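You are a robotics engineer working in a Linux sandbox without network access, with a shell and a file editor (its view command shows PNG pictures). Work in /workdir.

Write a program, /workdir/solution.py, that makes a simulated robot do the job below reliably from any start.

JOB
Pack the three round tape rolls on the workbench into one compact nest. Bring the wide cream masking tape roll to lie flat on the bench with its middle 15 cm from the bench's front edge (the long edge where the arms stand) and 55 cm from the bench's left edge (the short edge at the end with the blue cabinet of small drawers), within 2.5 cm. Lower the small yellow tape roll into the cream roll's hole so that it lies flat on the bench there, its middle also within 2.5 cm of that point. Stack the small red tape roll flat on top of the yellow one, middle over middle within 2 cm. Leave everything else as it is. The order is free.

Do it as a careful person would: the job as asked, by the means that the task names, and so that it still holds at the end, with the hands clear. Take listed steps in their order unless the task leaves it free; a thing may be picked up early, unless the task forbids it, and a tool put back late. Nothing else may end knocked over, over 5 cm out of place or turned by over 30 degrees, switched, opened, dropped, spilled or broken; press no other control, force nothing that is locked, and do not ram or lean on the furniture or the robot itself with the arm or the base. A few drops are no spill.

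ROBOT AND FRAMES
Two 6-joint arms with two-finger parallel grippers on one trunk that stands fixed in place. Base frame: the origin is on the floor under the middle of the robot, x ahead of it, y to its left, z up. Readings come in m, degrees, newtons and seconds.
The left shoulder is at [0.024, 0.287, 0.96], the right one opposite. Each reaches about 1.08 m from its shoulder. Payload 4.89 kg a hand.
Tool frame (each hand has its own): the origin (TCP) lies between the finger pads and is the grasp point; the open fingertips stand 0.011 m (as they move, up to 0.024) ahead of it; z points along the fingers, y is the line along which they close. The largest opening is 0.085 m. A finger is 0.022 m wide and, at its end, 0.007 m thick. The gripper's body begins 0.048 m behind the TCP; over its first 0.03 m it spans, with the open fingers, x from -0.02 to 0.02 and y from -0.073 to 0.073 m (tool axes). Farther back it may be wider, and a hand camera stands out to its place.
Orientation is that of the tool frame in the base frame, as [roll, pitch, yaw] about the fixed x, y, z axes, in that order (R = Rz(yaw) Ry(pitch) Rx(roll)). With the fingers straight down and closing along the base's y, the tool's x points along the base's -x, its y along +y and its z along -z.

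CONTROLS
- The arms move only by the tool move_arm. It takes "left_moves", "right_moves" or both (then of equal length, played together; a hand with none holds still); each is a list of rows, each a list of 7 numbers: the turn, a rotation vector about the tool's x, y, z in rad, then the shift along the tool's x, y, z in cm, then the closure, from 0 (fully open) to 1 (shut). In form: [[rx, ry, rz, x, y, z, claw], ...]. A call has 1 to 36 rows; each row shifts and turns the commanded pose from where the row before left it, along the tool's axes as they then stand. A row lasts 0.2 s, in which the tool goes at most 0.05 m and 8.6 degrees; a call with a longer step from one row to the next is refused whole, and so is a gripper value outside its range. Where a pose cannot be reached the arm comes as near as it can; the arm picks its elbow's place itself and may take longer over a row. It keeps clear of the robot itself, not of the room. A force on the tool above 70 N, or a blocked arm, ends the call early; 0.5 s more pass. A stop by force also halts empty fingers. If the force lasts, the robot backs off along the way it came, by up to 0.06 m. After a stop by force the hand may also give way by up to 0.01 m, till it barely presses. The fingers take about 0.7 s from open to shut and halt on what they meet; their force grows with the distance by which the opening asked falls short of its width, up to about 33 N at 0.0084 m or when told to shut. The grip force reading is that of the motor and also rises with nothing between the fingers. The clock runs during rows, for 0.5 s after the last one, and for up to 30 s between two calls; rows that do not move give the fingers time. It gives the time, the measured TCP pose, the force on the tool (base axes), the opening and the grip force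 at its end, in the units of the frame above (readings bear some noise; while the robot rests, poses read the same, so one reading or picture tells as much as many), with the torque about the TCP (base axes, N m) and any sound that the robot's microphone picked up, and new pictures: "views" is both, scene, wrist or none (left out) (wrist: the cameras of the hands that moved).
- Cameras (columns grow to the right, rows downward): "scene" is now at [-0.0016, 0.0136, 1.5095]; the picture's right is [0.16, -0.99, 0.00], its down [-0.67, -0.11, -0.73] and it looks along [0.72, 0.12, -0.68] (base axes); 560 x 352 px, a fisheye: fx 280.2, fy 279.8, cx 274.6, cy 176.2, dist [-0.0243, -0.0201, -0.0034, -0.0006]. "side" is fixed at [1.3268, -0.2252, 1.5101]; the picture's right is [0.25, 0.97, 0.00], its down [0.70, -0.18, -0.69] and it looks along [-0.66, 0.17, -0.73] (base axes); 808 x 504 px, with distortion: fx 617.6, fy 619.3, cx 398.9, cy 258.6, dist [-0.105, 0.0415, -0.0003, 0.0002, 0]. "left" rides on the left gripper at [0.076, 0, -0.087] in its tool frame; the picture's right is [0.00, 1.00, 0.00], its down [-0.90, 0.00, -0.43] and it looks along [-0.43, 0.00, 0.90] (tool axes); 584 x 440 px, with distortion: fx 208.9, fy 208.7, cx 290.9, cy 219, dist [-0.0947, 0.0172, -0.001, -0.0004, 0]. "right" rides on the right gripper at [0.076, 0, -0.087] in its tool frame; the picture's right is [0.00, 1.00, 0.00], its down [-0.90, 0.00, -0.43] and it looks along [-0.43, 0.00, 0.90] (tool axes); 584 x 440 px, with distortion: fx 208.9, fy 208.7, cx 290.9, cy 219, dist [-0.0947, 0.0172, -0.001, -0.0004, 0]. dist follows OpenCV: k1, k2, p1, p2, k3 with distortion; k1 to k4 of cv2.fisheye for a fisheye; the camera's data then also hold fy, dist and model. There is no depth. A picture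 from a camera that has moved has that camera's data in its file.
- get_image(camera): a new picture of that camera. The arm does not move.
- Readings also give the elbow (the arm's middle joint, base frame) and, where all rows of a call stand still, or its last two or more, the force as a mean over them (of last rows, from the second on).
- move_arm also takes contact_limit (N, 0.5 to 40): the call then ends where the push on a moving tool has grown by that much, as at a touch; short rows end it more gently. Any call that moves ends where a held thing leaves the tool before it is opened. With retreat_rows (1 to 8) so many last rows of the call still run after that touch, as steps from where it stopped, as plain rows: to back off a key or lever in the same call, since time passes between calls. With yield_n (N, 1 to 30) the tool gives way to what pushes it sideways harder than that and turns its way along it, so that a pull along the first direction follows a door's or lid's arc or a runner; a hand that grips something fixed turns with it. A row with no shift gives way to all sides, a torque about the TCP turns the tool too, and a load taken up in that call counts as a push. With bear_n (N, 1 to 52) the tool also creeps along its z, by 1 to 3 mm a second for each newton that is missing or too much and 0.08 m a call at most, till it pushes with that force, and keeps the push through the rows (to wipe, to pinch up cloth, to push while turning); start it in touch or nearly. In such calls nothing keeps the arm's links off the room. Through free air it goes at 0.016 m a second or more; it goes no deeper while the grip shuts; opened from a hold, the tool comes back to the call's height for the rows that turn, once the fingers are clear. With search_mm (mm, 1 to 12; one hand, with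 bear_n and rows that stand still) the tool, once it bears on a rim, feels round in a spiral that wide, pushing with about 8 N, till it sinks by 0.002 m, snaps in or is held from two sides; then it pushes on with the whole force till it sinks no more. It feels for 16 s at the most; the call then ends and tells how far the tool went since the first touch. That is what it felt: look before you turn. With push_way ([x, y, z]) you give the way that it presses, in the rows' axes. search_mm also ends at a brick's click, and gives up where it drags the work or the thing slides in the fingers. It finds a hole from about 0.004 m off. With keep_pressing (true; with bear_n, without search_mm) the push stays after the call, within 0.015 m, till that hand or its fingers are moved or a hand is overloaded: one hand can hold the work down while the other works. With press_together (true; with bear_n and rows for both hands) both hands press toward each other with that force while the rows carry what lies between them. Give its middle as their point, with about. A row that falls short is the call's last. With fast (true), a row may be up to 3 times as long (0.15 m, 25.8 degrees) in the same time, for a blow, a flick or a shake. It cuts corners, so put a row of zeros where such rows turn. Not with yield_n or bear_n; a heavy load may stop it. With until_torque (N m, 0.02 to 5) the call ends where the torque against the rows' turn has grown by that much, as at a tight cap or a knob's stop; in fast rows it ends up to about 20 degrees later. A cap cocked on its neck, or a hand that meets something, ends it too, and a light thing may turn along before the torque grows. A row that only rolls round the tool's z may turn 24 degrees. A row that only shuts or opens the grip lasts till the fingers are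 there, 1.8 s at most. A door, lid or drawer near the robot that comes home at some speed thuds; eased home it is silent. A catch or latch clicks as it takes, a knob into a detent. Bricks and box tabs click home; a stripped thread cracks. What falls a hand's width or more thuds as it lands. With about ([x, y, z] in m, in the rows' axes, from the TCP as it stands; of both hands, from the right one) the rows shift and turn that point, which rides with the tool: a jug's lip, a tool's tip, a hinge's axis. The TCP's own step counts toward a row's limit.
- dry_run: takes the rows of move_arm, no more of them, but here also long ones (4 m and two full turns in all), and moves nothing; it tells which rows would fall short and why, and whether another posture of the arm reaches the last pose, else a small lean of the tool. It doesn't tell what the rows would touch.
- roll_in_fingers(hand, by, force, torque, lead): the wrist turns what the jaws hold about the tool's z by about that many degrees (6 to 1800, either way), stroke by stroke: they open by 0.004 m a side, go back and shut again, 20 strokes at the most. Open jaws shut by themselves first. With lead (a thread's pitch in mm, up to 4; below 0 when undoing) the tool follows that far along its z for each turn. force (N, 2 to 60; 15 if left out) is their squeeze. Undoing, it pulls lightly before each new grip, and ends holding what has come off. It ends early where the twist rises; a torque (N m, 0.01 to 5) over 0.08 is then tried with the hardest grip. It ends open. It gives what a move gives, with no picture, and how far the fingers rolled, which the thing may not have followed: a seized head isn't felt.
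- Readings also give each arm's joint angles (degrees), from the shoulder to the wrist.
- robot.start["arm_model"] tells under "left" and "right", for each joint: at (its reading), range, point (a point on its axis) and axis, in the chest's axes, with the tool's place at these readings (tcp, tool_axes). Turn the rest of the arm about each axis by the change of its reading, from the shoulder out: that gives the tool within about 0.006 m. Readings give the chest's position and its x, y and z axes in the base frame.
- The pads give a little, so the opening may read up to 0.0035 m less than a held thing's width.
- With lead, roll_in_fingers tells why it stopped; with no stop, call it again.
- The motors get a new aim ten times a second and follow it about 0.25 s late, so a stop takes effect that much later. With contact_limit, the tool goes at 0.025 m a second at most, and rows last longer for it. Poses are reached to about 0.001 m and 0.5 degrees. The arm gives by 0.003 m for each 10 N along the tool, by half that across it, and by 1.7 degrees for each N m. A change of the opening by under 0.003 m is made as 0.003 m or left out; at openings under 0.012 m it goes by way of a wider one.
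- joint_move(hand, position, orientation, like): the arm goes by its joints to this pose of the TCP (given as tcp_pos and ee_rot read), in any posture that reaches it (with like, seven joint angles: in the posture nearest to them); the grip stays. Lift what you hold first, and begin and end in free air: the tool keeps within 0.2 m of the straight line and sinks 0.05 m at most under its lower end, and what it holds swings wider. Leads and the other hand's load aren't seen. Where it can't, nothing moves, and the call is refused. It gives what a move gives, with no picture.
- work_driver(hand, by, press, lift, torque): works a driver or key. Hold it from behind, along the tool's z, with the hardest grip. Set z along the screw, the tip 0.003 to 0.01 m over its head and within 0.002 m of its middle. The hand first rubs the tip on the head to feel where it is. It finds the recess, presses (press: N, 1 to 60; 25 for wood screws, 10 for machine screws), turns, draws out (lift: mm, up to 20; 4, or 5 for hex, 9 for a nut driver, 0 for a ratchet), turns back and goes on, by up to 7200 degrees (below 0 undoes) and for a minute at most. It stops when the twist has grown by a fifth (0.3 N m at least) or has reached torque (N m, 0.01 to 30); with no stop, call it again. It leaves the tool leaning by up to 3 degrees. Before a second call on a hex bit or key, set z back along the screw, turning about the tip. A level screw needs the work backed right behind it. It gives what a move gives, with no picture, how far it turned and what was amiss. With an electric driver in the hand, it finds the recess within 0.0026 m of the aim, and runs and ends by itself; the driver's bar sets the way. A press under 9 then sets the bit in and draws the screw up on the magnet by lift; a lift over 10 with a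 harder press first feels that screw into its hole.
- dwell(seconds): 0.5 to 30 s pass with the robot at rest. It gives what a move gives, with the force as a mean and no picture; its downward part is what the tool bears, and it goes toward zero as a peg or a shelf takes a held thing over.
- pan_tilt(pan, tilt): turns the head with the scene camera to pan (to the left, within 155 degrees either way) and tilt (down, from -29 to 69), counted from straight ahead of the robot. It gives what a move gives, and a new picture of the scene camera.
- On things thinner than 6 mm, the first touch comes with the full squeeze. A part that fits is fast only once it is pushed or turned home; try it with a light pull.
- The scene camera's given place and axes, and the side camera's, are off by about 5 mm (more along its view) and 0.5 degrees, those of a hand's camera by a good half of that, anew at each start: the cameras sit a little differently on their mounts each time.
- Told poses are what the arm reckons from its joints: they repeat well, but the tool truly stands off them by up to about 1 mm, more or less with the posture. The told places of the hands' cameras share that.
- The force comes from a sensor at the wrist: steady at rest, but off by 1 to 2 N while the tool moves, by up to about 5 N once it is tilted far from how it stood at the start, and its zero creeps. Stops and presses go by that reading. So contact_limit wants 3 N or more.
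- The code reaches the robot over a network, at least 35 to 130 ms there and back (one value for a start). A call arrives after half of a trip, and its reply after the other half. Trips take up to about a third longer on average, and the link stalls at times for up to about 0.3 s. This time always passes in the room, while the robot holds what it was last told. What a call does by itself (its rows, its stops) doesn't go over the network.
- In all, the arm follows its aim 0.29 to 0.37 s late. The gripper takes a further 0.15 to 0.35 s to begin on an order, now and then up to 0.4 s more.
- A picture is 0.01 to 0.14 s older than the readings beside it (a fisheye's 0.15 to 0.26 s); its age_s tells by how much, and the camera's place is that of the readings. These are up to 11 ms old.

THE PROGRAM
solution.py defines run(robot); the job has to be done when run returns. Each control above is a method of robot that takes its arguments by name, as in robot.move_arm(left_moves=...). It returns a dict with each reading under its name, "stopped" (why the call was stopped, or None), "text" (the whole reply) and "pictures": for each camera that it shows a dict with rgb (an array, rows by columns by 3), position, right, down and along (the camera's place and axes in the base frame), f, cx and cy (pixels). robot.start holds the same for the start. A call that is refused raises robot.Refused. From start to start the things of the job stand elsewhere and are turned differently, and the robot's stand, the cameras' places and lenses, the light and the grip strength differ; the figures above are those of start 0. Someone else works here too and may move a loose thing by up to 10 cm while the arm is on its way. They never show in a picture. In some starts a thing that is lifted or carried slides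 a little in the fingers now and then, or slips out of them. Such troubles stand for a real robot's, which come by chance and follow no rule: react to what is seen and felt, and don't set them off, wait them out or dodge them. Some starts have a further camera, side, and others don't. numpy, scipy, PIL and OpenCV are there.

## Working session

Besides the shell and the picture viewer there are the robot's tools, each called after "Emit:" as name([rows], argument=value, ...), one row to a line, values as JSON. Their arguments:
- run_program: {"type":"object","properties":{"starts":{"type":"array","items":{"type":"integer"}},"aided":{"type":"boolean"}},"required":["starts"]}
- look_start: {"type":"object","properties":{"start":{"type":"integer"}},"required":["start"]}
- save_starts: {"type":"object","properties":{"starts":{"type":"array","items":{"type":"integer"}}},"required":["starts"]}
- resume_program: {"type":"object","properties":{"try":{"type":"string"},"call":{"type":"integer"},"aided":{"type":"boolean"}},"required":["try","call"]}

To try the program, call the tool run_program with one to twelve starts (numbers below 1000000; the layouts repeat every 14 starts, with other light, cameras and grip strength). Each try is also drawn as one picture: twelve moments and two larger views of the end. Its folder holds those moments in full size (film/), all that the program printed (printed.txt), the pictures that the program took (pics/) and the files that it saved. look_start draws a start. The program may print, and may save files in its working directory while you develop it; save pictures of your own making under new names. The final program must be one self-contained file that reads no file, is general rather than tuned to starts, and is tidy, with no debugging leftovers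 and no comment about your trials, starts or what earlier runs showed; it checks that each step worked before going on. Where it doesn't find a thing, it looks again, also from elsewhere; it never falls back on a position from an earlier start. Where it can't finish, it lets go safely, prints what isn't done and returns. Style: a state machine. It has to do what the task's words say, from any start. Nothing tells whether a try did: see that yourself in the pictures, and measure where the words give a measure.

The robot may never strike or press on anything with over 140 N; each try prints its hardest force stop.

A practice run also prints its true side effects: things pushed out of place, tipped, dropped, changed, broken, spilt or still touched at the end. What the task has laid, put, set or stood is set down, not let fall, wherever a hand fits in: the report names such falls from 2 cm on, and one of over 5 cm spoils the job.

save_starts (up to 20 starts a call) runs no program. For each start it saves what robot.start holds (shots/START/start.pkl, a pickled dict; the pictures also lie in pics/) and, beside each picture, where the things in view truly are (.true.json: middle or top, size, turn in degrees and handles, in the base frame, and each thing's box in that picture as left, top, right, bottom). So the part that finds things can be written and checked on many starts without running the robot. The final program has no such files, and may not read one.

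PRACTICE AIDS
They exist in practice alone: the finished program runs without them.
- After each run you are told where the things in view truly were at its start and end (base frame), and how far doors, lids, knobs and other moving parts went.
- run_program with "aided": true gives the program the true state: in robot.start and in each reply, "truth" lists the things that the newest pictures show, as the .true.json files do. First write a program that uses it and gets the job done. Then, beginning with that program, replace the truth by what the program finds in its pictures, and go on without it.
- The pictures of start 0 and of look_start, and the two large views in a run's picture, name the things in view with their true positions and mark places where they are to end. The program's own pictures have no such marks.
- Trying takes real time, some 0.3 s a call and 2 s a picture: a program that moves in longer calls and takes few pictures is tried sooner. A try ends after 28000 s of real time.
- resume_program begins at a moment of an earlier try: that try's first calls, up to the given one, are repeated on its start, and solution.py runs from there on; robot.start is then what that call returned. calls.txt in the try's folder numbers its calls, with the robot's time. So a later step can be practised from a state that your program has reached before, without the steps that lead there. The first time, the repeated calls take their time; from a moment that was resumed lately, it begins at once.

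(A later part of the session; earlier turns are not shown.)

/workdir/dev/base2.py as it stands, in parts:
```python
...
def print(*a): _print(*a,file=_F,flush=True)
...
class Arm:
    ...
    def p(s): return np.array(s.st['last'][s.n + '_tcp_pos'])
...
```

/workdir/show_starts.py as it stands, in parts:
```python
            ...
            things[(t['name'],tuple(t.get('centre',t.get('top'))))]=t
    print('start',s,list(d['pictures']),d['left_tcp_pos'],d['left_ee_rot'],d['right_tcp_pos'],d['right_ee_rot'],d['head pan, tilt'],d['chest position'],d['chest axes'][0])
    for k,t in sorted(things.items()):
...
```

Emit:
run_program(starts=[3,4,5,6,9,10,12,13], aided=true)

```text
start 3: the program ran to its end; ended at 125 s after 58 calls; force stops 0; side effects: none; picture: runs/004_start3/film.png
truly, at the start (base frame, m): masking tape middle [0.858, 0.05, 0.792], turned -90.0 degrees; workbench front strip top [0.805, -0.05, 0.78], turned -90.0 degrees; insulating tape middle [0.839, -0.068, 0.789], turned -43.0 degrees; insulating tape middle [0.869, -0.262, 0.789], turned -1.0 degrees
truly, at the end (base frame, m): masking tape middle [0.824, 0.252, 0.792], turned -90.0 degrees; workbench front strip top [0.805, -0.05, 0.78], turned -90.0 degrees; insulating tape middle [0.83, 0.248, 0.789], turned -44.0 degrees; insulating tape middle [0.824, 0.251, 0.808], turned -1.0 degrees; solder wire dispenser middle [0.976, 0.394, 0.788], turned -87.0 degrees; tweezers leg middle [0.963, 0.592, 0.783], turned to -0.0 degrees (shut 0.0, open 4.0); tweezers middle [0.968, 0.581, 0.783], turned -86.0 degrees; tester key middle [0.995, 0.216, 0.807], slid to -0.0 (shut 0.0, open 0.002); soldering iron middle [1.019, -0.15, 0.797], turned -89.0 degrees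; parts tester middle [1.014, 0.24, 0.793], turned -90.0 degrees; handheld battery drawer middle [1.04, -0.532, 0.788], slid to 0.0001 (shut 0.0, open 0.058); electric screwdriver middle [1.052, -0.175, 0.79], turned -135.0 degrees; board brush middle [1.015, 0.637, 0.788], turned -90.0 degrees; wire nippers middle [1.082, -0.206, 0.786], turned -90.0 degrees
truly, parts that move: tweezers leg turns from 0 (shut) to 4 (open) degrees: -0 at the start, -0 to -0 on the way, -0 at the end; tester spring contact slides from 0 (shut) to 2 (open) mm: -0 at the start, -0 to -0 on the way, -0 at the end; vice jaw slides from 0 (shut) to 8 (open) mm: -0 at the start, -0 to -0 on the way, -0 at the end; desoldering gun switch turns from -12 (shut) to 12 (open) degrees: -12 at the start, -12 to -12 on the way, -12 at the end; tester key slides from 0 (shut) to 2 (open) mm: -0 at the start, -0 to -0 on the way, -0 at the end; brown power board turns from -12 (shut) to 35 (open) degrees: -0 at the start, -0 to -0 on the way, -0 at the end; four-wire ribbon turns from -35 (shut) to 5 (open) degrees: 0 at the start, 0 to 0 on the way, 0 at the end; brown headphone board turns from -30 (shut) to 30 (open) degrees: 0 at the start, 0 to 0 on the way, 0 at the end

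start 4: the program ran to its end; ended at 125 s after 58 calls; force stops 0; side effects: none; picture: runs/004_start4/film.png
truly, at the start (base frame, m): masking tape middle [0.871, 0.029, 0.792], turned 27.0 degrees; workbench front strip top [0.805, -0.05, 0.78], turned -90.0 degrees; insulating tape middle [0.866, -0.122, 0.789], turned 142.0 degrees; insulating tape middle [0.89, -0.318, 0.789], turned 3.0 degrees
truly, at the end (base frame, m): masking tape middle [0.824, 0.252, 0.792], turned 27.0 degrees; workbench front strip top [0.805, -0.05, 0.78], turned -90.0 degrees; insulating tape middle [0.83, 0.248, 0.789], turned 144.0 degrees; insulating tape middle [0.823, 0.252, 0.808], turned 3.0 degrees; solder wire dispenser middle [0.976, 0.394, 0.788], turned -87.0 degrees; tester spring contact middle [0.976, 0.265, 0.79], slid to -0.0 (shut 0.0, open 0.002); tweezers leg middle [0.963, 0.592, 0.783], turned to -0.0 degrees (shut 0.0, open 4.0); tweezers middle [0.968, 0.581, 0.783], turned -86.0 degrees; tester key middle [0.995, 0.216, 0.807], slid to -0.0 (shut 0.0, open 0.002); soldering iron middle [1.019, -0.15, 0.797], turned -89.0 degrees; parts tester middle [1.014, 0.24, 0.793], turned -90.0 degrees; handheld battery drawer middle [1.04, -0.532, 0.788], slid to 0.0001 (shut 0.0, open 0.058); electric screwdriver middle [1.052, -0.175, 0.79], turned -135.0 degrees; board brush middle [1.015, 0.637, 0.788], turned -90.0 degrees; wire nippers middle [1.082, -0.206, 0.786], turned -90.0 degrees
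truly, parts that move: tweezers leg turns from 0 (shut) to 4 (open) degrees: -0 at the start, -0 to -0 on the way, -0 at the end; tester spring contact slides from 0 (shut) to 2 (open) mm: -0 at the start, -0 to -0 on the way, -0 at the end; vice jaw slides from 0 (shut) to 8 (open) mm: -0 at the start, -0 to -0 on the way, -0 at the end; desoldering gun switch turns from -12 (shut) to 12 (open) degrees: -12 at the start, -12 to -12 on the way, -12 at the end; brown power board turns from -12 (shut) to 35 (open) degrees: -0 at the start, -0 to -0 on the way, -0 at the end; four-wire ribbon turns from -35 (shut) to 5 (open) degrees: 0 at the start, 0 to 0 on the way, 0 at the end; brown headphone board turns from -30 (shut) to 30 (open) degrees: 0 at the start, 0 to 0 on the way, 0 at the end; tester key slides from 0 (shut) to 2 (open) mm: -0 at the start, -0 to -0 on the way, -0 at the end

start 5: the program ran to its end; ended at 134 s after 65 calls; force stops 0; side effects: none; picture: runs/004_start5/film.png
truly, at the start (base frame, m): masking tape middle [0.864, 0.065, 0.792], turned -7.0 degrees; workbench front strip top [0.805, -0.05, 0.78], turned -90.0 degrees; insulating tape middle [0.896, -0.069, 0.789], turned -151.0 degrees; insulating tape middle [0.855, -0.262, 0.789], turned -42.0 degrees; tester key middle [0.995, 0.216, 0.807], slid to -0.0 (shut 0.0, open 0.002)
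truly, at the end (base frame, m): masking tape middle [0.822, 0.252, 0.792], turned -7.0 degrees; workbench front strip top [0.805, -0.05, 0.78], turned -90.0 degrees; insulating tape middle [0.828, 0.249, 0.789], turned -151.0 degrees; insulating tape middle [0.822, 0.252, 0.808], turned -35.0 degrees; solder wire dispenser middle [0.976, 0.394, 0.788], turned -87.0 degrees; tweezers leg middle [0.963, 0.592, 0.783], turned to -0.0 degrees (shut 0.0, open 4.0); tweezers middle [0.968, 0.581, 0.783], turned -86.0 degrees; tester key middle [0.995, 0.216, 0.807], slid to -0.0 (shut 0.0, open 0.002); soldering iron middle [1.019, -0.15, 0.797], turned -89.0 degrees; parts tester middle [1.014, 0.24, 0.793], turned -90.0 degrees; handheld battery drawer middle [1.04, -0.532, 0.788], slid to 0.0001 (shut 0.0, open 0.058); electric screwdriver middle [1.052, -0.175, 0.79], turned -135.0 degrees; board brush middle [1.015, 0.637, 0.788], turned -90.0 degrees; wire nippers middle [1.082, -0.206, 0.786], turned -90.0 degrees
truly, parts that move: tester key slides from 0 (shut) to 2 (open) mm: -0 at the start, -0 to -0 on the way, -0 at the end; tweezers leg turns from 0 (shut) to 4 (open) degrees: -0 at the start, -0 to -0 on the way, -0 at the end; tester spring contact slides from 0 (shut) to 2 (open) mm: -0 at the start, -0 to -0 on the way, -0 at the end; vice jaw slides from 0 (shut) to 8 (open) mm: -0 at the start, -0 to -0 on the way, -0 at the end; desoldering gun switch turns from -12 (shut) to 12 (open) degrees: -12 at the start, -12 to -12 on the way, -12 at the end; brown power board turns from -12 (shut) to 35 (open) degrees: -0 at the start, -0 to -0 on the way, -0 at the end; four-wire ribbon turns from -35 (shut) to 5 (open) degrees: 0 at the start, 0 to 0 on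 the way, 0 at the end; brown headphone board turns from -30 (shut) to 30 (open) degrees: 0 at the start, 0 to 0 on the way, 0 at the end

start 6: the program ran to its end; ended at 127 s after 58 calls; force stops 0; side effects: none; picture: runs/004_start6/film.png
truly, at the start (base frame, m): masking tape middle [0.89, 0.0, 0.792], turned -90.0 degrees; workbench front strip top [0.805, -0.1, 0.78], turned -90.0 degrees; insulating tape middle [0.888, -0.126, 0.789], turned 107.0 degrees; insulating tape middle [0.863, -0.313, 0.789], turned -124.0 degrees
truly, at the end (base frame, m): masking tape middle [0.824, 0.202, 0.792], turned -90.0 degrees; workbench front strip top [0.805, -0.1, 0.78], turned -90.0 degrees; insulating tape middle [0.831, 0.198, 0.789], turned 107.0 degrees; insulating tape middle [0.824, 0.202, 0.808], turned -124.0 degrees; solder wire dispenser middle [0.976, 0.344, 0.788], turned -87.0 degrees; tweezers leg middle [0.963, 0.542, 0.783], turned to -0.0 degrees (shut 0.0, open 4.0); tweezers middle [0.968, 0.531, 0.783], turned -86.0 degrees; soldering iron middle [1.019, -0.199, 0.797], turned -89.0 degrees; tester spring contact middle [0.976, 0.215, 0.79], slid to -0.0 (shut 0.0, open 0.002); electric screwdriver middle [1.052, -0.224, 0.79], turned -135.0 degrees; board brush middle [1.015, 0.587, 0.788], turned -90.0 degrees; tester key middle [0.995, 0.166, 0.807], slid to -0.0 (shut 0.0, open 0.002); wire nippers middle [1.082, -0.255, 0.786], turned -90.0 degrees; parts tester middle [1.014, 0.19, 0.793], turned -90.0 degrees
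truly, parts that move: tweezers leg turns from 0 (shut) to 4 (open) degrees: -0 at the start, -0 to -0 on the way, -0 at the end; brown power board turns from -12 (shut) to 35 (open) degrees: -0 at the start, -0 to -0 on the way, -0 at the end; vice jaw slides from 0 (shut) to 8 (open) mm: -0 at the start, -0 to -0 on the way, -0 at the end; tester spring contact slides from 0 (shut) to 2 (open) mm: -0 at the start, -0 to -0 on the way, -0 at the end; desoldering gun switch turns from -12 (shut) to 12 (open) degrees: -12 at the start, -12 to -12 on the way, -12 at the end; tester key slides from 0 (shut) to 2 (open) mm: -0 at the start, -0 to -0 on the way, -0 at the end; four-wire ribbon turns from -35 (shut) to 5 (open) degrees: 0 at the start, 0 to 0 on the way, 0 at the end; brown headphone board turns from -30 (shut) to 30 (open) degrees: 0 at the start, 0 to 0 on the way, 0 at the end

start 9: the program ran to its end; ended at 127 s after 60 calls; force stops 0; side effects: none; picture: runs/004_start9/film.png
truly, at the start (base frame, m): masking tape middle [0.81, 0.028, 0.792], turned -128.0 degrees; workbench front strip top [0.755, -0.05, 0.78], turned -90.0 degrees; insulating tape middle [0.803, -0.135, 0.789], turned 36.0 degrees; insulating tape middle [0.809, -0.311, 0.789], turned -141.0 degrees; tester spring contact middle [0.926, 0.265, 0.79], slid to -0.0 (shut 0.0, open 0.002); tester key middle [0.945, 0.216, 0.807], slid to -0.0 (shut 0.0, open 0.002); soldering iron middle [0.969, -0.15, 0.797], turned -89.0 degrees; solder wire dispenser middle [0.926, 0.394, 0.788], turned -87.0 degrees; parts tester middle [0.964, 0.24, 0.793], turned -90.0 degrees; electric screwdriver middle [1.002, -0.175, 0.79], turned -135.0 degrees; wire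 nippers middle [1.032, -0.206, 0.786], turned -90.0 degrees; handheld battery drawer middle [0.99, -0.532, 0.788], slid to 0.0001 (shut 0.0, open 0.058); narrow sorting mat middle [1.059, -0.326, 0.782], turned -90.0 degrees; nippers handle middle [1.048, -0.241, 0.788], turned to -0.0 degrees (shut 0.0, open 21.0); old 100 F capacitor c11 middle [0.947, 0.04, 0.786], turned -71.0 degrees
truly, at the end (base frame, m): masking tape middle [0.772, 0.252, 0.792], turned -129.0 degrees; workbench front strip top [0.755, -0.05, 0.78], turned -90.0 degrees; insulating tape middle [0.778, 0.247, 0.789], turned 42.0 degrees; insulating tape middle [0.773, 0.252, 0.808], turned -141.0 degrees; solder wire dispenser middle [0.926, 0.394, 0.788], turned -87.0 degrees; tester spring contact middle [0.926, 0.265, 0.79], slid to -0.0 (shut 0.0, open 0.002); tweezers leg middle [0.913, 0.592, 0.783], turned to -0.0 degrees (shut 0.0, open 4.0); tweezers middle [0.918, 0.581, 0.783], turned -86.0 degrees; tester key middle [0.945, 0.216, 0.807], slid to -0.0 (shut 0.0, open 0.002); soldering iron middle [0.969, -0.15, 0.797], turned -89.0 degrees; parts tester middle [0.964, 0.24, 0.793], turned -90.0 degrees; handheld battery drawer middle [0.99, -0.532, 0.788], slid to 0.0001 (shut 0.0, open 0.058); electric screwdriver middle [1.002, -0.175, 0.79], turned -135.0 degrees; wire nippers middle [1.032, -0.206, 0.786], turned -90.0 degrees; narrow sorting mat middle [1.059, -0.326, 0.782], turned -90.0 degrees; nippers handle middle [1.048, -0.241, 0.788], turned to -0.0 degrees (shut 0.0, open 21.0)
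truly, parts that move: tester spring contact slides from 0 (shut) to 2 (open) mm: -0 at the start, -0 to -0 on the way, -0 at the end; tester key slides from 0 (shut) to 2 (open) mm: -0 at the start, -0 to -0 on the way, -0 at the end; handheld battery drawer slides from 0 (shut) to 58 (open) mm: 0.1 at the start, 0.1 to 0.1 on the way, 0.1 at the end; nippers handle turns from 0 (shut) to 21 (open) degrees: -0 at the start, -0 to -0 on the way, -0 at the end; tweezers leg turns from 0 (shut) to 4 (open) degrees: -0 at the start, -0 to -0 on the way, -0 at the end; vice jaw slides from 0 (shut) to 8 (open) mm: -0 at the start, -0 to -0 on the way, -0 at the end; desoldering gun switch turns from -12 (shut) to 12 (open) degrees: -12 at the start, -12 to -12 on the way, -12 at the end; brown power board turns from -12 (shut) to 35 (open) degrees: -0 at the start, -0 to -0 on the way, -0 at the end

start 10: the program ran to its end; ended at 125 s after 58 calls; force stops 0; side effects: none; picture: runs/004_start10/film.png
truly, at the start (base frame, m): masking tape middle [0.815, 0.05, 0.792], turned -90.0 degrees; workbench front strip top [0.755, -0.05, 0.78], turned -90.0 degrees; insulating tape middle [0.842, -0.093, 0.789], turned 0.0 degrees; insulating tape middle [0.834, -0.241, 0.789], turned -102.0 degrees; solder wire dispenser middle [0.926, 0.394, 0.788], turned -87.0 degrees; tester key middle [0.945, 0.216, 0.807], slid to -0.0 (shut 0.0, open 0.002); parts tester middle [0.964, 0.24, 0.793], turned -90.0 degrees; tweezers leg middle [0.913, 0.592, 0.783], turned to -0.0 degrees (shut 0.0, open 4.0); tweezers middle [0.918, 0.581, 0.783], turned -86.0 degrees; solder chamber middle [1.061, 0.339, 0.801], turned 90.0 degrees; desoldering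 gun switch middle [1.094, 0.402, 0.823], turned to -12.0 degrees (shut -12.0, open 12.0); old 100 F capacitor c10 middle [0.944, 0.047, 0.786], turned -71.0 degrees; board brush middle [0.965, 0.637, 0.788], turned -90.0 degrees; old 100 F capacitor c11 middle [0.947, 0.04, 0.786], turned -71.0 degrees; iron temperature key middle [0.97, -0.223, 0.812], slid to -0.0 (shut 0.0, open 0.001); brown headphone board middle [0.97, 0.052, 0.786], turned to 0.0 degrees (shut -30.0, open 30.0)
truly, at the end (base frame, m): masking tape middle [0.772, 0.253, 0.792], turned -89.0 degrees; workbench front strip top [0.755, -0.05, 0.78], turned -90.0 degrees; insulating tape middle [0.779, 0.248, 0.789], turned 1.0 degrees; insulating tape middle [0.771, 0.253, 0.808], turned -101.0 degrees; solder wire dispenser middle [0.926, 0.394, 0.788], turned -87.0 degrees; iron temperature key middle [0.97, -0.223, 0.812], slid to -0.0 (shut 0.0, open 0.001); tweezers leg middle [0.913, 0.592, 0.783], turned to -0.0 degrees (shut 0.0, open 4.0); tweezers middle [0.918, 0.581, 0.783], turned -86.0 degrees; tester key middle [0.945, 0.216, 0.807], slid to -0.0 (shut 0.0, open 0.002); soldering iron middle [0.969, -0.15, 0.797], turned -89.0 degrees; parts tester middle [0.964, 0.24, 0.793], turned -90.0 degrees; handheld battery drawer middle [0.99, -0.532, 0.788], slid to 0.0001 (shut 0.0, open 0.058); electric screwdriver middle [1.002, -0.175, 0.79], turned -135.0 degrees; wire nippers middle [1.032, -0.206, 0.786], turned -90.0 degrees; board brush middle [0.965, 0.637, 0.788], turned -90.0 degrees; narrow sorting mat middle [1.059, -0.326, 0.782], turned -90.0 degrees
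truly, parts that move: tester key slides from 0 (shut) to 2 (open) mm: -0 at the start, -0 to -0 on the way, -0 at the end; tweezers leg turns from 0 (shut) to 4 (open) degrees: -0 at the start, -0 to -0 on the way, -0 at the end; desoldering gun switch turns from -12 (shut) to 12 (open) degrees: -12 at the start, -12 to -12 on the way, -12 at the end; iron temperature key slides from 0 (shut) to 1 (open) mm: -0 at the start, -0 to -0 on the way, -0 at the end; brown headphone board turns from -30 (shut) to 30 (open) degrees: 0 at the start, 0 to 0 on the way, 0 at the end; tester spring contact slides from 0 (shut) to 2 (open) mm: -0 at the start, -0 to -0 on the way, -0 at the end; nippers handle turns from 0 (shut) to 21 (open) degrees: -0 at the start, -0 to -0 on the way, -0 at the end; handheld battery drawer slides from 0 (shut) to 58 (open) mm: 0.1 at the start, 0.1 to 0.1 on the way, 0.1 at the end

start 12: the program ran to its end; ended at 128 s after 58 calls; force stops 0; side effects: none; picture: runs/004_start12/film.png
truly, at the start (base frame, m): masking tape middle [0.87, 0.07, 0.792], turned 32.0 degrees; workbench front strip top [0.805, -0.05, 0.78], turned -90.0 degrees; insulating tape middle [0.91, -0.098, 0.789], turned 40.0 degrees; insulating tape middle [0.895, -0.245, 0.789], turned -24.0 degrees
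truly, at the end (base frame, m): masking tape middle [0.823, 0.25, 0.792], turned 33.0 degrees; workbench front strip top [0.805, -0.05, 0.78], turned -90.0 degrees; insulating tape middle [0.829, 0.247, 0.789], turned 41.0 degrees; insulating tape middle [0.822, 0.25, 0.808], turned -24.0 degrees; solder wire dispenser middle [0.976, 0.394, 0.788], turned -87.0 degrees; tester spring contact middle [0.976, 0.265, 0.79], slid to -0.0 (shut 0.0, open 0.002); tweezers leg middle [0.963, 0.592, 0.783], turned to -0.0 degrees (shut 0.0, open 4.0); tweezers middle [0.968, 0.581, 0.783], turned -86.0 degrees; tester key middle [0.995, 0.216, 0.807], slid to -0.0 (shut 0.0, open 0.002); soldering iron middle [1.019, -0.15, 0.797], turned -89.0 degrees; parts tester middle [1.014, 0.24, 0.793], turned -90.0 degrees; handheld battery drawer middle [1.04, -0.532, 0.788], slid to 0.0001 (shut 0.0, open 0.058); electric screwdriver middle [1.052, -0.175, 0.79], turned -135.0 degrees; board brush middle [1.015, 0.637, 0.788], turned -90.0 degrees; wire nippers middle [1.082, -0.206, 0.786], turned -90.0 degrees
truly, parts that move: tweezers leg turns from 0 (shut) to 4 (open) degrees: -0 at the start, -0 to -0 on the way, -0 at the end; tester spring contact slides from 0 (shut) to 2 (open) mm: -0 at the start, -0 to -0 on the way, -0 at the end; vice jaw slides from 0 (shut) to 8 (open) mm: -0 at the start, -0 to -0 on the way, -0 at the end; desoldering gun switch turns from -12 (shut) to 12 (open) degrees: -12 at the start, -12 to -12 on the way, -12 at the end; tester key slides from 0 (shut) to 2 (open) mm: -0 at the start, -0 to -0 on the way, -0 at the end; brown power board turns from -12 (shut) to 35 (open) degrees: -0 at the start, -0 to -0 on the way, -0 at the end; four-wire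 ribbon turns from -35 (shut) to 5 (open) degrees: 0 at the start, 0 to 0 on the way, 0 at the end; brown headphone board turns from -30 (shut) to 30 (open) degrees: 0 at the start, 0 to 0 on the way, 0 at the end

start 13: the program ran to its end; ended at 125 s after 58 calls; force stops 0; side effects: none; picture: runs/004_start13/film.png
truly, at the start (base frame, m): masking tape middle [0.806, 0.026, 0.792], turned 66.0 degrees; workbench front strip top [0.805, -0.05, 0.78], turned -90.0 degrees; insulating tape middle [0.83, -0.135, 0.789], turned -66.0 degrees; insulating tape middle [0.85, -0.303, 0.789], turned 131.0 degrees; solder wire dispenser middle [0.976, 0.394, 0.788], turned -87.0 degrees; tester key middle [0.995, 0.216, 0.807], slid to -0.0 (shut 0.0, open 0.002); parts tester middle [1.014, 0.24, 0.793], turned -90.0 degrees
truly, at the end (base frame, m): masking tape middle [0.825, 0.251, 0.792], turned 67.0 degrees; workbench front strip top [0.805, -0.05, 0.78], turned -90.0 degrees; insulating tape middle [0.831, 0.247, 0.789], turned -65.0 degrees; insulating tape middle [0.826, 0.25, 0.808], turned 132.0 degrees; solder wire dispenser middle [0.976, 0.394, 0.788], turned -87.0 degrees; tweezers leg middle [0.963, 0.592, 0.783], turned to -0.0 degrees (shut 0.0, open 4.0); tweezers middle [0.968, 0.581, 0.783], turned -86.0 degrees; tester key middle [0.995, 0.216, 0.807], slid to -0.0 (shut 0.0, open 0.002); soldering iron middle [1.019, -0.149, 0.797], turned -89.0 degrees; parts tester middle [1.014, 0.24, 0.793], turned -90.0 degrees; handheld battery drawer middle [1.04, -0.532, 0.788], slid to 0.0001 (shut 0.0, open 0.058); electric screwdriver middle [1.052, -0.174, 0.79], turned -135.0 degrees; board brush middle [1.015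, 0.637, 0.788], turned -90.0 degrees; wire nippers middle [1.082, -0.205, 0.786], turned -90.0 degrees
truly, parts that move: tester key slides from 0 (shut) to 2 (open) mm: -0 at the start, -0 to -0 on the way, -0 at the end; tweezers leg turns from 0 (shut) to 4 (open) degrees: -0 at the start, -0 to -0 on the way, -0 at the end; tester spring contact slides from 0 (shut) to 2 (open) mm: -0 at the start, -0 to -0 on the way, -0 at the end; vice jaw slides from 0 (shut) to 8 (open) mm: -0 at the start, -0 to -0 on the way, -0 at the end; desoldering gun switch turns from -12 (shut) to 12 (open) degrees: -12 at the start, -12 to -12 on the way, -12 at the end; brown power board turns from -12 (shut) to 35 (open) degrees: -0 at the start, -0 to -0 on the way, -0 at the end; four-wire ribbon turns from -35 (shut) to 5 (open) degrees: 0 at the start, 0 to 0 on the way, 0 at the end; brown headphone board turns from -30 (shut) to 30 (open) degrees: 0 at the start, 0 to 0 on the way, 0 at the end
```

```bash
cd /workdir; grep -E "MOVED|SLIP|after slip|left the tool" runs/004_*/log.txt runs/003_start[12]/printed.txt | cut -c1-260; grep -hE "(lifted|carried) " runs/004_*/log.txt | awk '{k=$1" "$2; $1="";$2=""; sub(/.*tilt/,"tilt"); a[k]=a[k]" |"$0} END{for(k in a) print k, a[k]}' | sed 's/in tool//g; s/  */ /g' | grep carried
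python3 - <<'E'
import pickle,sys
sys.path.insert(0,'dev')
from PIL import Image
import numpy as np
ims=[]
for run,tags in (('003_start1',['hover','lifted','carried','check']),):
    L=pickle.load(open(f'runs/{run}/log.pkl','rb'))
    print([(i,e['tag']) for i,e in enumerate(L)])
    for i in (4,7,18,22,23,26,35,37,40):
        if i<len(L):
            e=L[i]; p=[v for k,v in e['r']['pictures'].items() if k in('left','right')][0]; ims.append(p['rgb'])
W=Image.new('RGB',(584*3,440*3))
for i,im in enumerate(ims): W.paste(Image.fromarray(im),(584*(i%3),440*(i//3)))
W.save('pics/a.png')
E
```

```text
runs/004_start5/log.txt:carry right go [ 7.557e-01 -2.000e-04  8.414e-01] err [ 33.  -87.1   0. ] rot 0.33 F [-0.1, -0.5, 0.0] w 0.0501 1.4 stopped in row 9 (right hand): the held thing left the tool; the commanded pose is now the measured one t 89.2
runs/004_start5/log.txt:stopped in row 9 (right hand): the held thing left the tool; the commanded pose is now the measured one
runs/004_start5/log.txt:SLIP red
runs/004_start5/log.txt:   after slip {'cream': array([0.822, 0.252, 0.792]), 'goal': array([0.825, 0.25 , 0.78 ]), 'red': array([ 0.814, -0.157,  0.789]), 'yellow': array([0.828, 0.249, 0.789])} {'cream': 0, 'red': 0, 'yellow': 0}
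runs/004_start9/log.txt:MOVED yellow [ 0.803 -0.135  0.789] [ 0.828 -0.087  0.789]
runs/003_start1/printed.txt:set right go [0.8044 0.     0.7919] err [-0.1  0.6 29.4] rot 0.37 F [0.0, 0.4, 4.9] w 0.0403 2.6 stopped in row 9 (right hand): the held thing left the tool; the commanded pose is now the measured one t 45.2
runs/003_start2/printed.txt:MOVED red [ 0.838 -0.317  0.789] [ 0.828 -0.242  0.789]
runs/003_start2/printed.txt:MOVED red [ 0.828 -0.242  0.789] [ 0.826 -0.22   0.789]
carried red |tilt 1 [ 0.8 -0.1 13. ] |tilt 0 [ 0.2 0.2 17.8] |tilt 0 [ 0.7 -0.6 11.4] |tilt 2 [ 0.3 0.8 24.3] |tilt 0 [ 0.3 -0.1 12.4] |tilt 1 [-0.3 1.3 18.5] |tilt 0 [ 0.2 0.5 13. ] |tilt 0 [ 0.2 -0.7 18.1] |tilt 0 [ 0.4 0.1 12.8] |tilt 0 [ 0.6 0.6 18.1] |tilt 0 [-0.5 0.2 12.2] |tilt 0 [-0.1 0.6 19.2] |tilt 0 [ 0.2 -0.6 11.8] |tilt 1 [-0.1 0. 18.2] |tilt 0 [ 0.9 0.7 12.5] |tilt 0 [-0.1 0.3 17.9]
carried yellow |tilt 1 [-0.2 -0.1 11.2] |tilt 0 [ -0.2 -22.2 21.7] |tilt 0 [-0.6 -0.4 16.9] |tilt 1 [ -0.6 -22.3 21.9] |tilt 1 [ 0.2 0.4 12.4] |tilt 1 [ -0.1 -22.3 23.1] |tilt 0 [ 1.1 1.3 11.8] |tilt 1 [ 0.6 -21.8 21.9] |tilt 0 [ 0.6 0.4 12.8] |tilt 1 [ -0.1 -22. 21.2] |tilt 0 [-1.6 -0. 16.8] |tilt 0 [ -0.2 -22.5 22.4] |tilt 0 [ 0.6 -0.3 12.5] |tilt 0 [ 0.3 -22.4 21.2] |tilt 0 [-0.6 0.2 12.1] |tilt 1 [ 0.2 -21.7 22.1]
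carried cream |tilt 0 [ -0.1 -46. 15.5] |tilt 1 [ -0.6 -46.5 16. ] |tilt 0 [ 0.1 -46.6 15.9] |tilt 0 [ -0.1 -46.2 15.9] |tilt 1 [ -0.3 -46.4 16.1] |tilt 0 [ 0.3 -46. 15.9] |tilt 0 [ -0.2 -46.6 15.5] |tilt 0 [ 0.1 -46.8 15.6]
[(0, 'start'), (1, 'head'), (2, 'survey'), (3, 'corner'), (4, 'hover'), (5, 'low'), (6, 'gripped'), (7, 'lifted'), (8, 'carried'), (9, 'released'), (10, 'up'), (11, 'hover'), (12, 'low'), (13, 'gripped'), (14, 'lifted'), (15, 'carried'), (16, 'released'), (17, 'up'), (18, 'hover'), (19, 'low'), (20, 'gripped'), (21, 'lifted'), (22, 'carried'), (23, 'shift'), (24, 'released'), (25, 'up'), (26, 'check'), (27, 'hover'), (28, 'low'), (29, 'gripped'), (30, 'lifted'), (31, 'carried'), (32, 'released'), (33, 'up'), (34, 'hover'), (35, 'low'), (36, 'gripped'), (37, 'lifted'), (38, 'carried'), (39, 'released'), (40, 'up'), (41, 'check'), (42, 'end')]
```

View /workdir/pics/a.png

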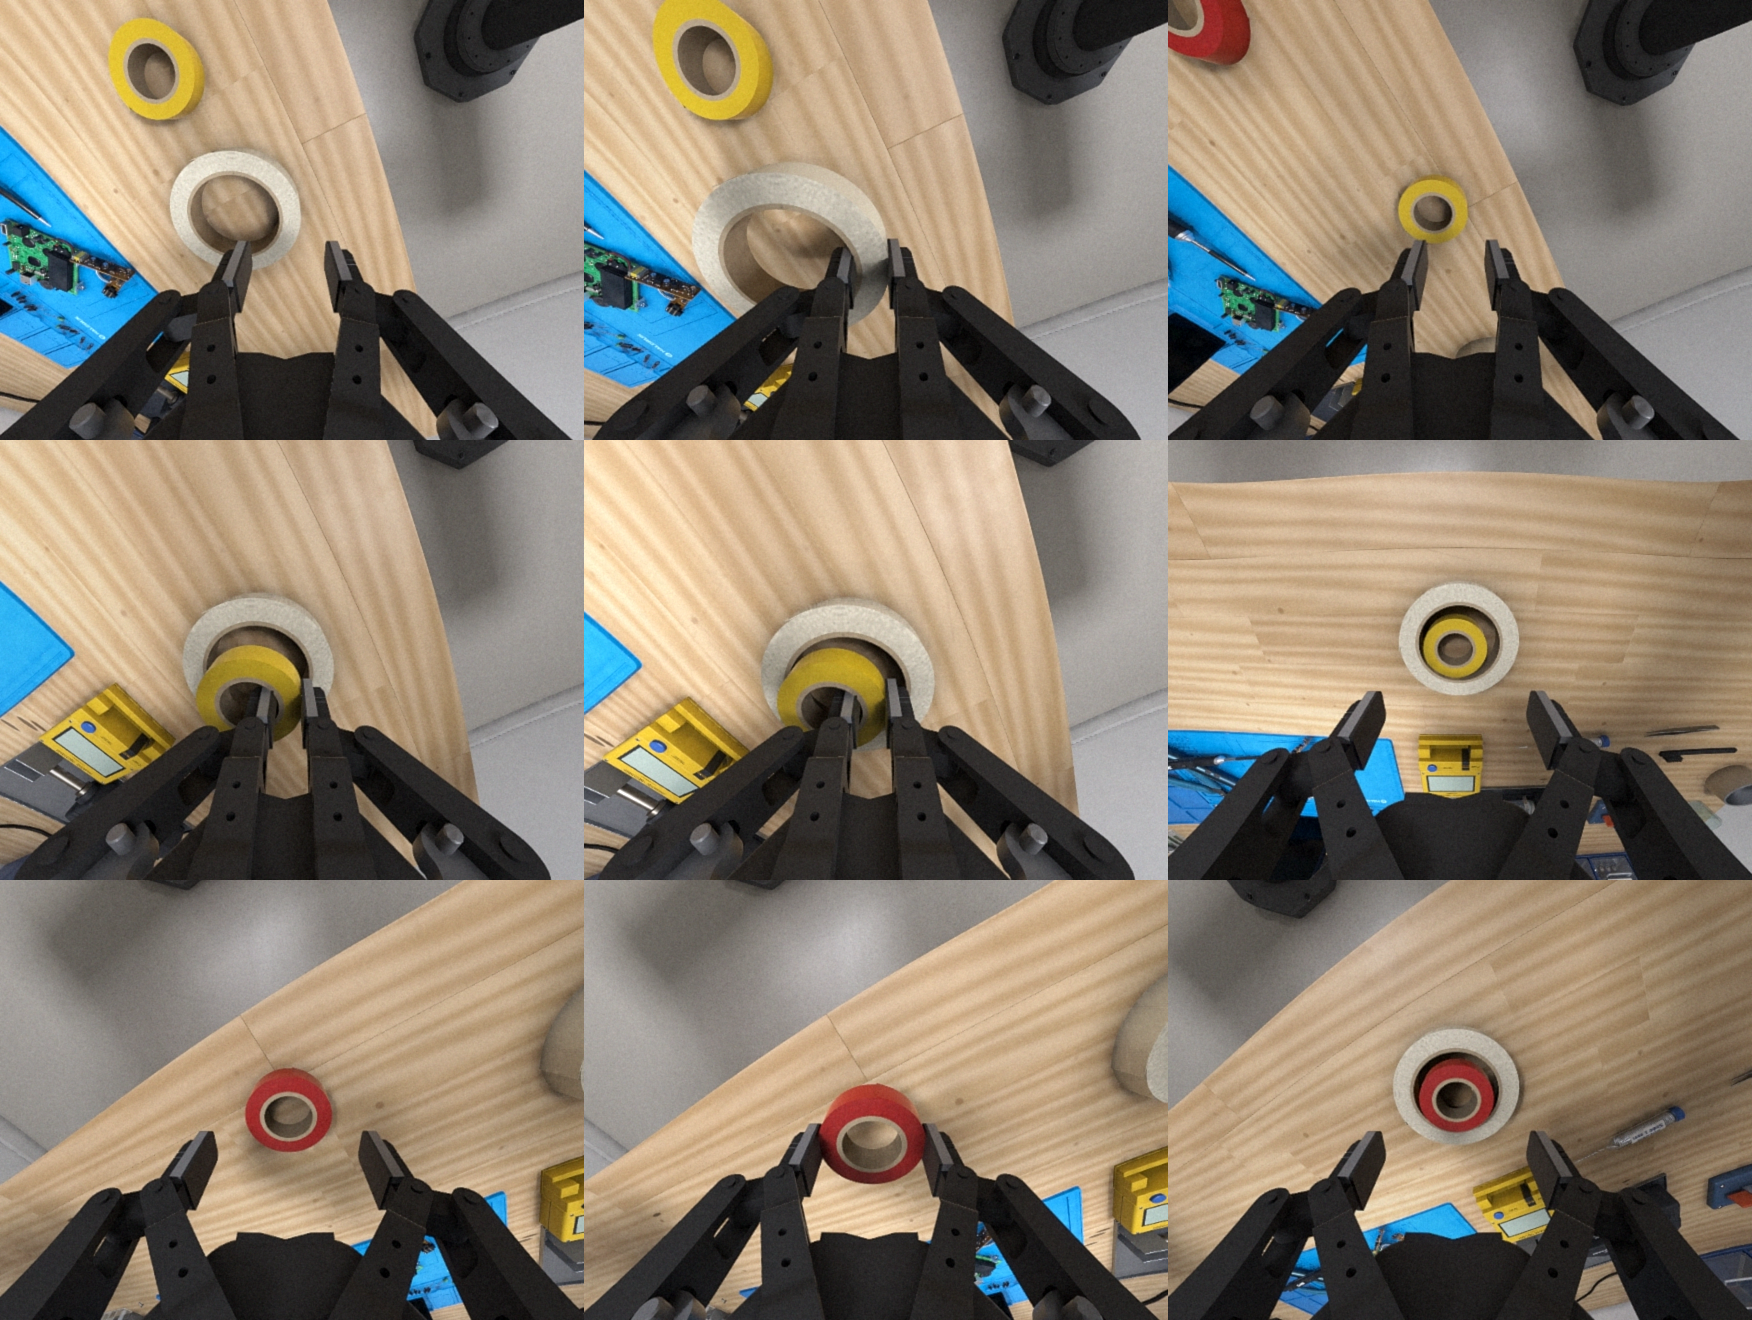

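```bash
cd /workdir; cat > dev/data.py <<'E'
import pickle,glob,numpy as np,cv2
from scipy.spatial.transform import Rotation as Rot
def runs():
    return sorted(glob.glob('/workdir/runs/00[34]_start*'),key=lambda s:int(s.split('start')[1]))
def load(r): return pickle.load(open(r+'/log.pkl','rb'))
def proj(p,X):
    R=np.array([p['right'],p['down'],p['along']]); Y=(X-p['position'])@R.T
    K=np.array([[p['f'],0,p['cx']],[0,p['fy'],p['cy']],[0,0,1.]])
    if p['model']=='fisheye': return cv2.fisheye.projectPoints(Y.reshape(-1,1,3),np.zeros(3),np.zeros(3),K,p['dist'])[0].reshape(-1,2)
    return cv2.projectPoints(Y,np.zeros(3),np.zeros(3),K,np.array(p['dist'],float))[0].reshape(-1,2)
E
cat > dev/col.py <<'E'
from data import *
a=np.linspace(0,2*np.pi,60,endpoint=False); U=np.c_[np.cos(a),np.sin(a),0*a]
for r in runs():
    L=load(r); out={}
    for e in L:
        if e['tag'] not in('hover','up','check'): continue
        for c,p in e['r']['pictures'].items():
            if c=='scene': continue
            im=cv2.GaussianBlur(p['rgb'].astype(np.float32),(0,0),0.8)
            def samp(X):
                px=proj(p,X); ok=(px[:,0]>100)&(px[:,0]<480)&(px[:,1]>20)&(px[:,1]<235)
                px=px[ok].round().astype(int); return im[px[:,1],px[:,0]]
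            for k,rad,H,Ro in (('cream',0.048,0.025,0.056),('yellow',0.025,0.019,0.031),('red',0.025,0.019,0.031)):
                c0=e['pos'][k]
                if k=='yellow' and np.linalg.norm((c0-e['pos']['red'])[:2])<0.02: continue
                out.setdefault(k,[]).append(samp(c0+U*rad+[0,0,H/2]))
                if k=='cream':
                    d=p['position']-c0; d[2]=0; m=(U@d)>Ro+0.04
                    if m.any(): out.setdefault('cside',[]).append(samp(c0+U[m]*Ro))
                    out.setdefault('wood',[]).append(samp(c0+U*0.07-[0,0,H/2]))
    s=r[-7:]+' '
    for k in ('wood','cream','cside','yellow','red'):
        v=np.concatenate(out[k]); l=np.log(v+6); ch=np.c_[l[:,0]-l[:,1],l[:,1]-l[:,2]]
        s+=f"| {k[:3]} {np.median(v,0).round().astype(int)} "
        if k in('wood','cream','cside'): s+=str(np.percentile(ch.sum(1),[5,50,95]).round(2))
        s+=str(np.median(ch,0).round(2))
    print(s.replace('0.','.').replace('  ',' '))
E
cd dev; python3 col.py; python3 - <<'E'
from data import *
from PIL import Image
ims=[]
for r in runs():
    L=load(r)
    e=[e for e in L if e['tag']=='hover'][0]; ims.append(e['r']['pictures']['left']['rgb'][110:310,130:380])
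W=Image.new('RGB',(250*6,200*3))
for i,im in enumerate(ims): W.paste(Image.fromarray(im),(250*(i%6),200*(i//6)))
e=load(runs()[1])[3]; W.paste(Image.fromarray(e['r']['pictures']['left']['rgb'][235:315,160:440]).resize((280*5,400),Image.BICUBIC).crop((0,0,1400,400)).resize((700,200)),(0,400))
W.save('../pics/a.png')
im=e['r']['pictures']['left']['rgb'][235:325,160:440]
Image.fromarray((255*(im/255.)**0.6).astype(np.uint8)).resize((280*5,450),Image.BICUBIC).save('../pics/b.png')
E
```

```text
_start0 | woo [178 148 114] [.36 .43 .51][.18 .25]| cre [201 190 170] [.15 .16 .17][.06 .1 ]| csi [180 164 141] [.21 .23 .25][.09 .14]| yel [189 157 46] [.19 1.17]| red [157 45 42] [1.17 .05]
numpy/_core/fromnumeric.py:3860: RuntimeWarning: Mean of empty slice.
  return _methods._mean(a, axis=axis, dtype=dtype,
numpy/_core/_methods.py:136: RuntimeWarning: invalid value encountered in divide
  ret = um.true_divide(
/workdir/dev/col.py:24: RuntimeWarning: invalid value encountered in cast
  s+=f"| {k[:3]} {np.median(v,0).round().astype(int)} "
Traceback (most recent call last):
  File "/workdir/dev/col.py", line 25, in <module>
    if k in('wood','cream','cside'): s+=str(np.percentile(ch.sum(1),[5,50,95]).round(2))
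                                            ~~~~~~~~~~~~~^^^^^^^^^^^^^^^^^^^^^
IndexError: index -1 is out of bounds for axis 0 with size 0
```

View /workdir/pics/a.png

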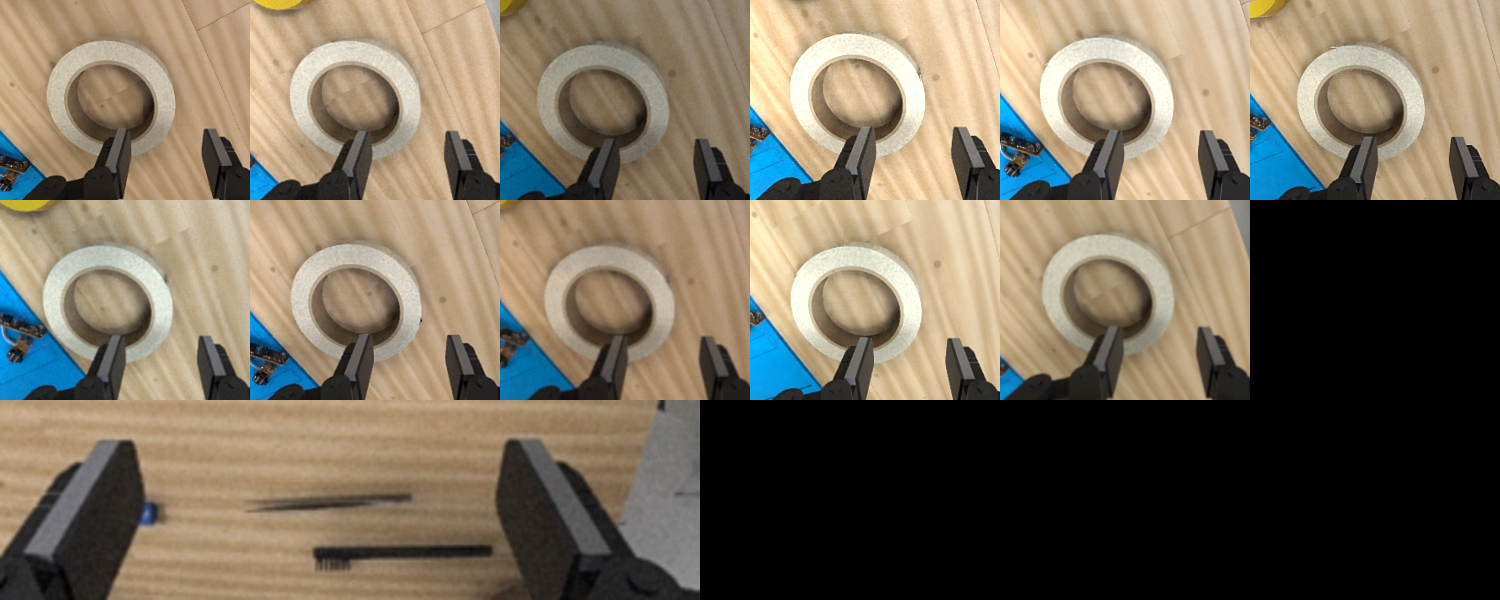

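View /workdir/pics/b.png

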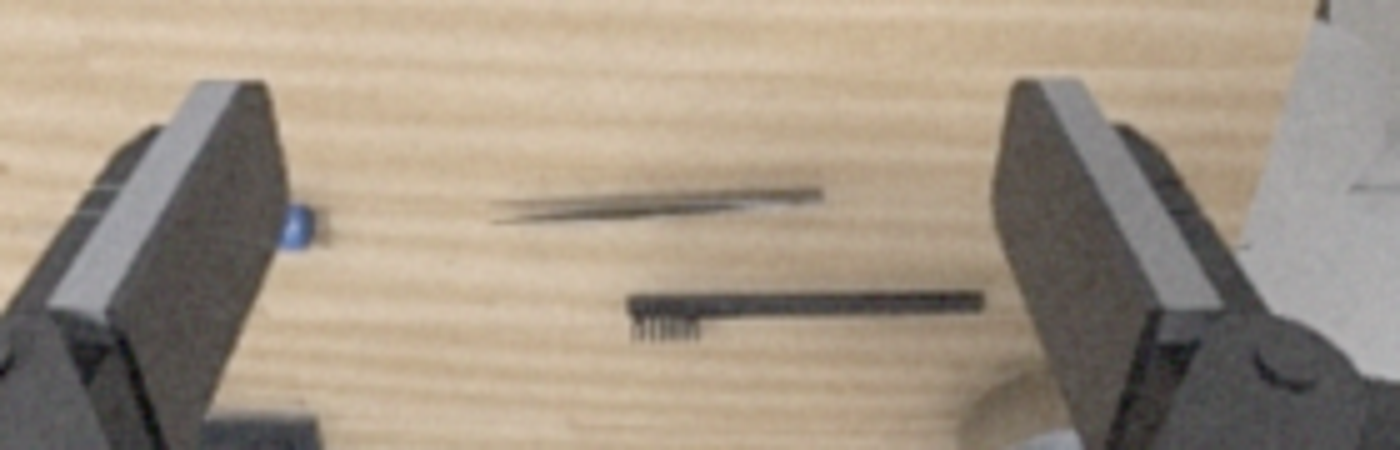

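```bash
cd /workdir/dev; sed -i 's/v=np.concatenate(out\[k\]);/v=np.concatenate(out[k]+[np.ones((1,3))]);/' col.py; python3 col.py
```

```text
_start0 | woo [178 148 114] [.36 .43 .51][.18 .25]| cre [201 189 170] [.15 .16 .17][.06 .1 ]| csi [173 157 135] [.05 .23 .25][.09 .14]| yel [189 157 46] [.19 1.17]| red [157 45 42] [1.17 .05]
_start1 | woo [180 155 124] [.12 .35 .43][.15 .2 ]| cre [199 193 178] [.09 .11 .12][.03 .08]| csi [1 1 1] [. . .][. .]| yel [218 180 51] [.16 1.19]| red [156 46 44] [1.14 .02]
_start2 | woo [128 111 89] [.11 .33 .43][.13 .2 ]| cre [137 135 128] [.06 .07 .13][.01 .06]| csi [98 90 77] [.11 .22 .33][.08 .14]| yel [142 122 37] [.15 1.16]| red [121 37 37] [ 1.1 -. ]
_start3 | woo [202 176 141] [.14 .34 .43][.14 .21]| cre [224 218 200] [.04 .11 .19][.02 .08]| csi [1 1 1] [. . .][. .]| yel [214 187 62] [.14 1.11]| red [171 55 54] [1.08 .04]
_start4 | woo [175 154 126] [.23 .32 .4 ][.13 .19]| cre [201 198 189] [.05 .06 .08][.01 .04]| csi [1 1 1] [. . .][. .]| yel [184 157 47] [.14 1.15]| red [135 42 43] [ 1.11 -.02]
_start5 | woo [167 145 115] [.28 .36 .44][.14 .22]| cre [185 181 167] [.09 .1 .12][.02 .08]| csi [1 1 1] [. . .][. .]| yel [172 146 40] [.15 1.21]| red [148 44 44] [1.12 .01]
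_start6 | woo [158 144 118] [.18 .27 .36][.09 .18]| cre [175 180 173] [.01 .01 .03][-.02 .04]| csi [129 122 106] [.07 .16 .28][.04 .13]| yel [172 153 45] [.1 1.18]| red [130 40 40] [ 1.1 -.01]
_start9 | woo [166 144 114] [.14 .36 .45][.15 .21]| cre [179 173 162] [.09 .1 .11][.03 .07]| csi [1 1 1] [. . .][. .]| yel [174 148 42] [.16 1.19]| red [133 38 38] [ 1.14 -. ]
start10 | woo [151 124 97] [.24 .42 .51][.18 .23]| cre [165 154 140] [.15 .16 .18][.07 .09]| csi [1 1 1] [. . .][. .]| yel [161 132 35] [.19 1.22]| red [126 36 35] [1.16 .03]
start12 | woo [197 174 140] [.1 .32 .42][.11 .21]| cre [215 214 197] [.06 .08 .09][.  .08]| csi [1 1 1] [. . .][. .]| yel [200 175 53] [.13 1.16]| red [160 55 53] [1.04 .02]
start13 | woo [159 136 105] [.22 .38 .45][.14 .24]| cre [178 173 156] [.12 .12 .13][.02 .1 ]| csi [1 1 1] [. . .][. .]| yel [176 154 50] [.15 1.12]| red [143 48 45] [1.07 .06]
```

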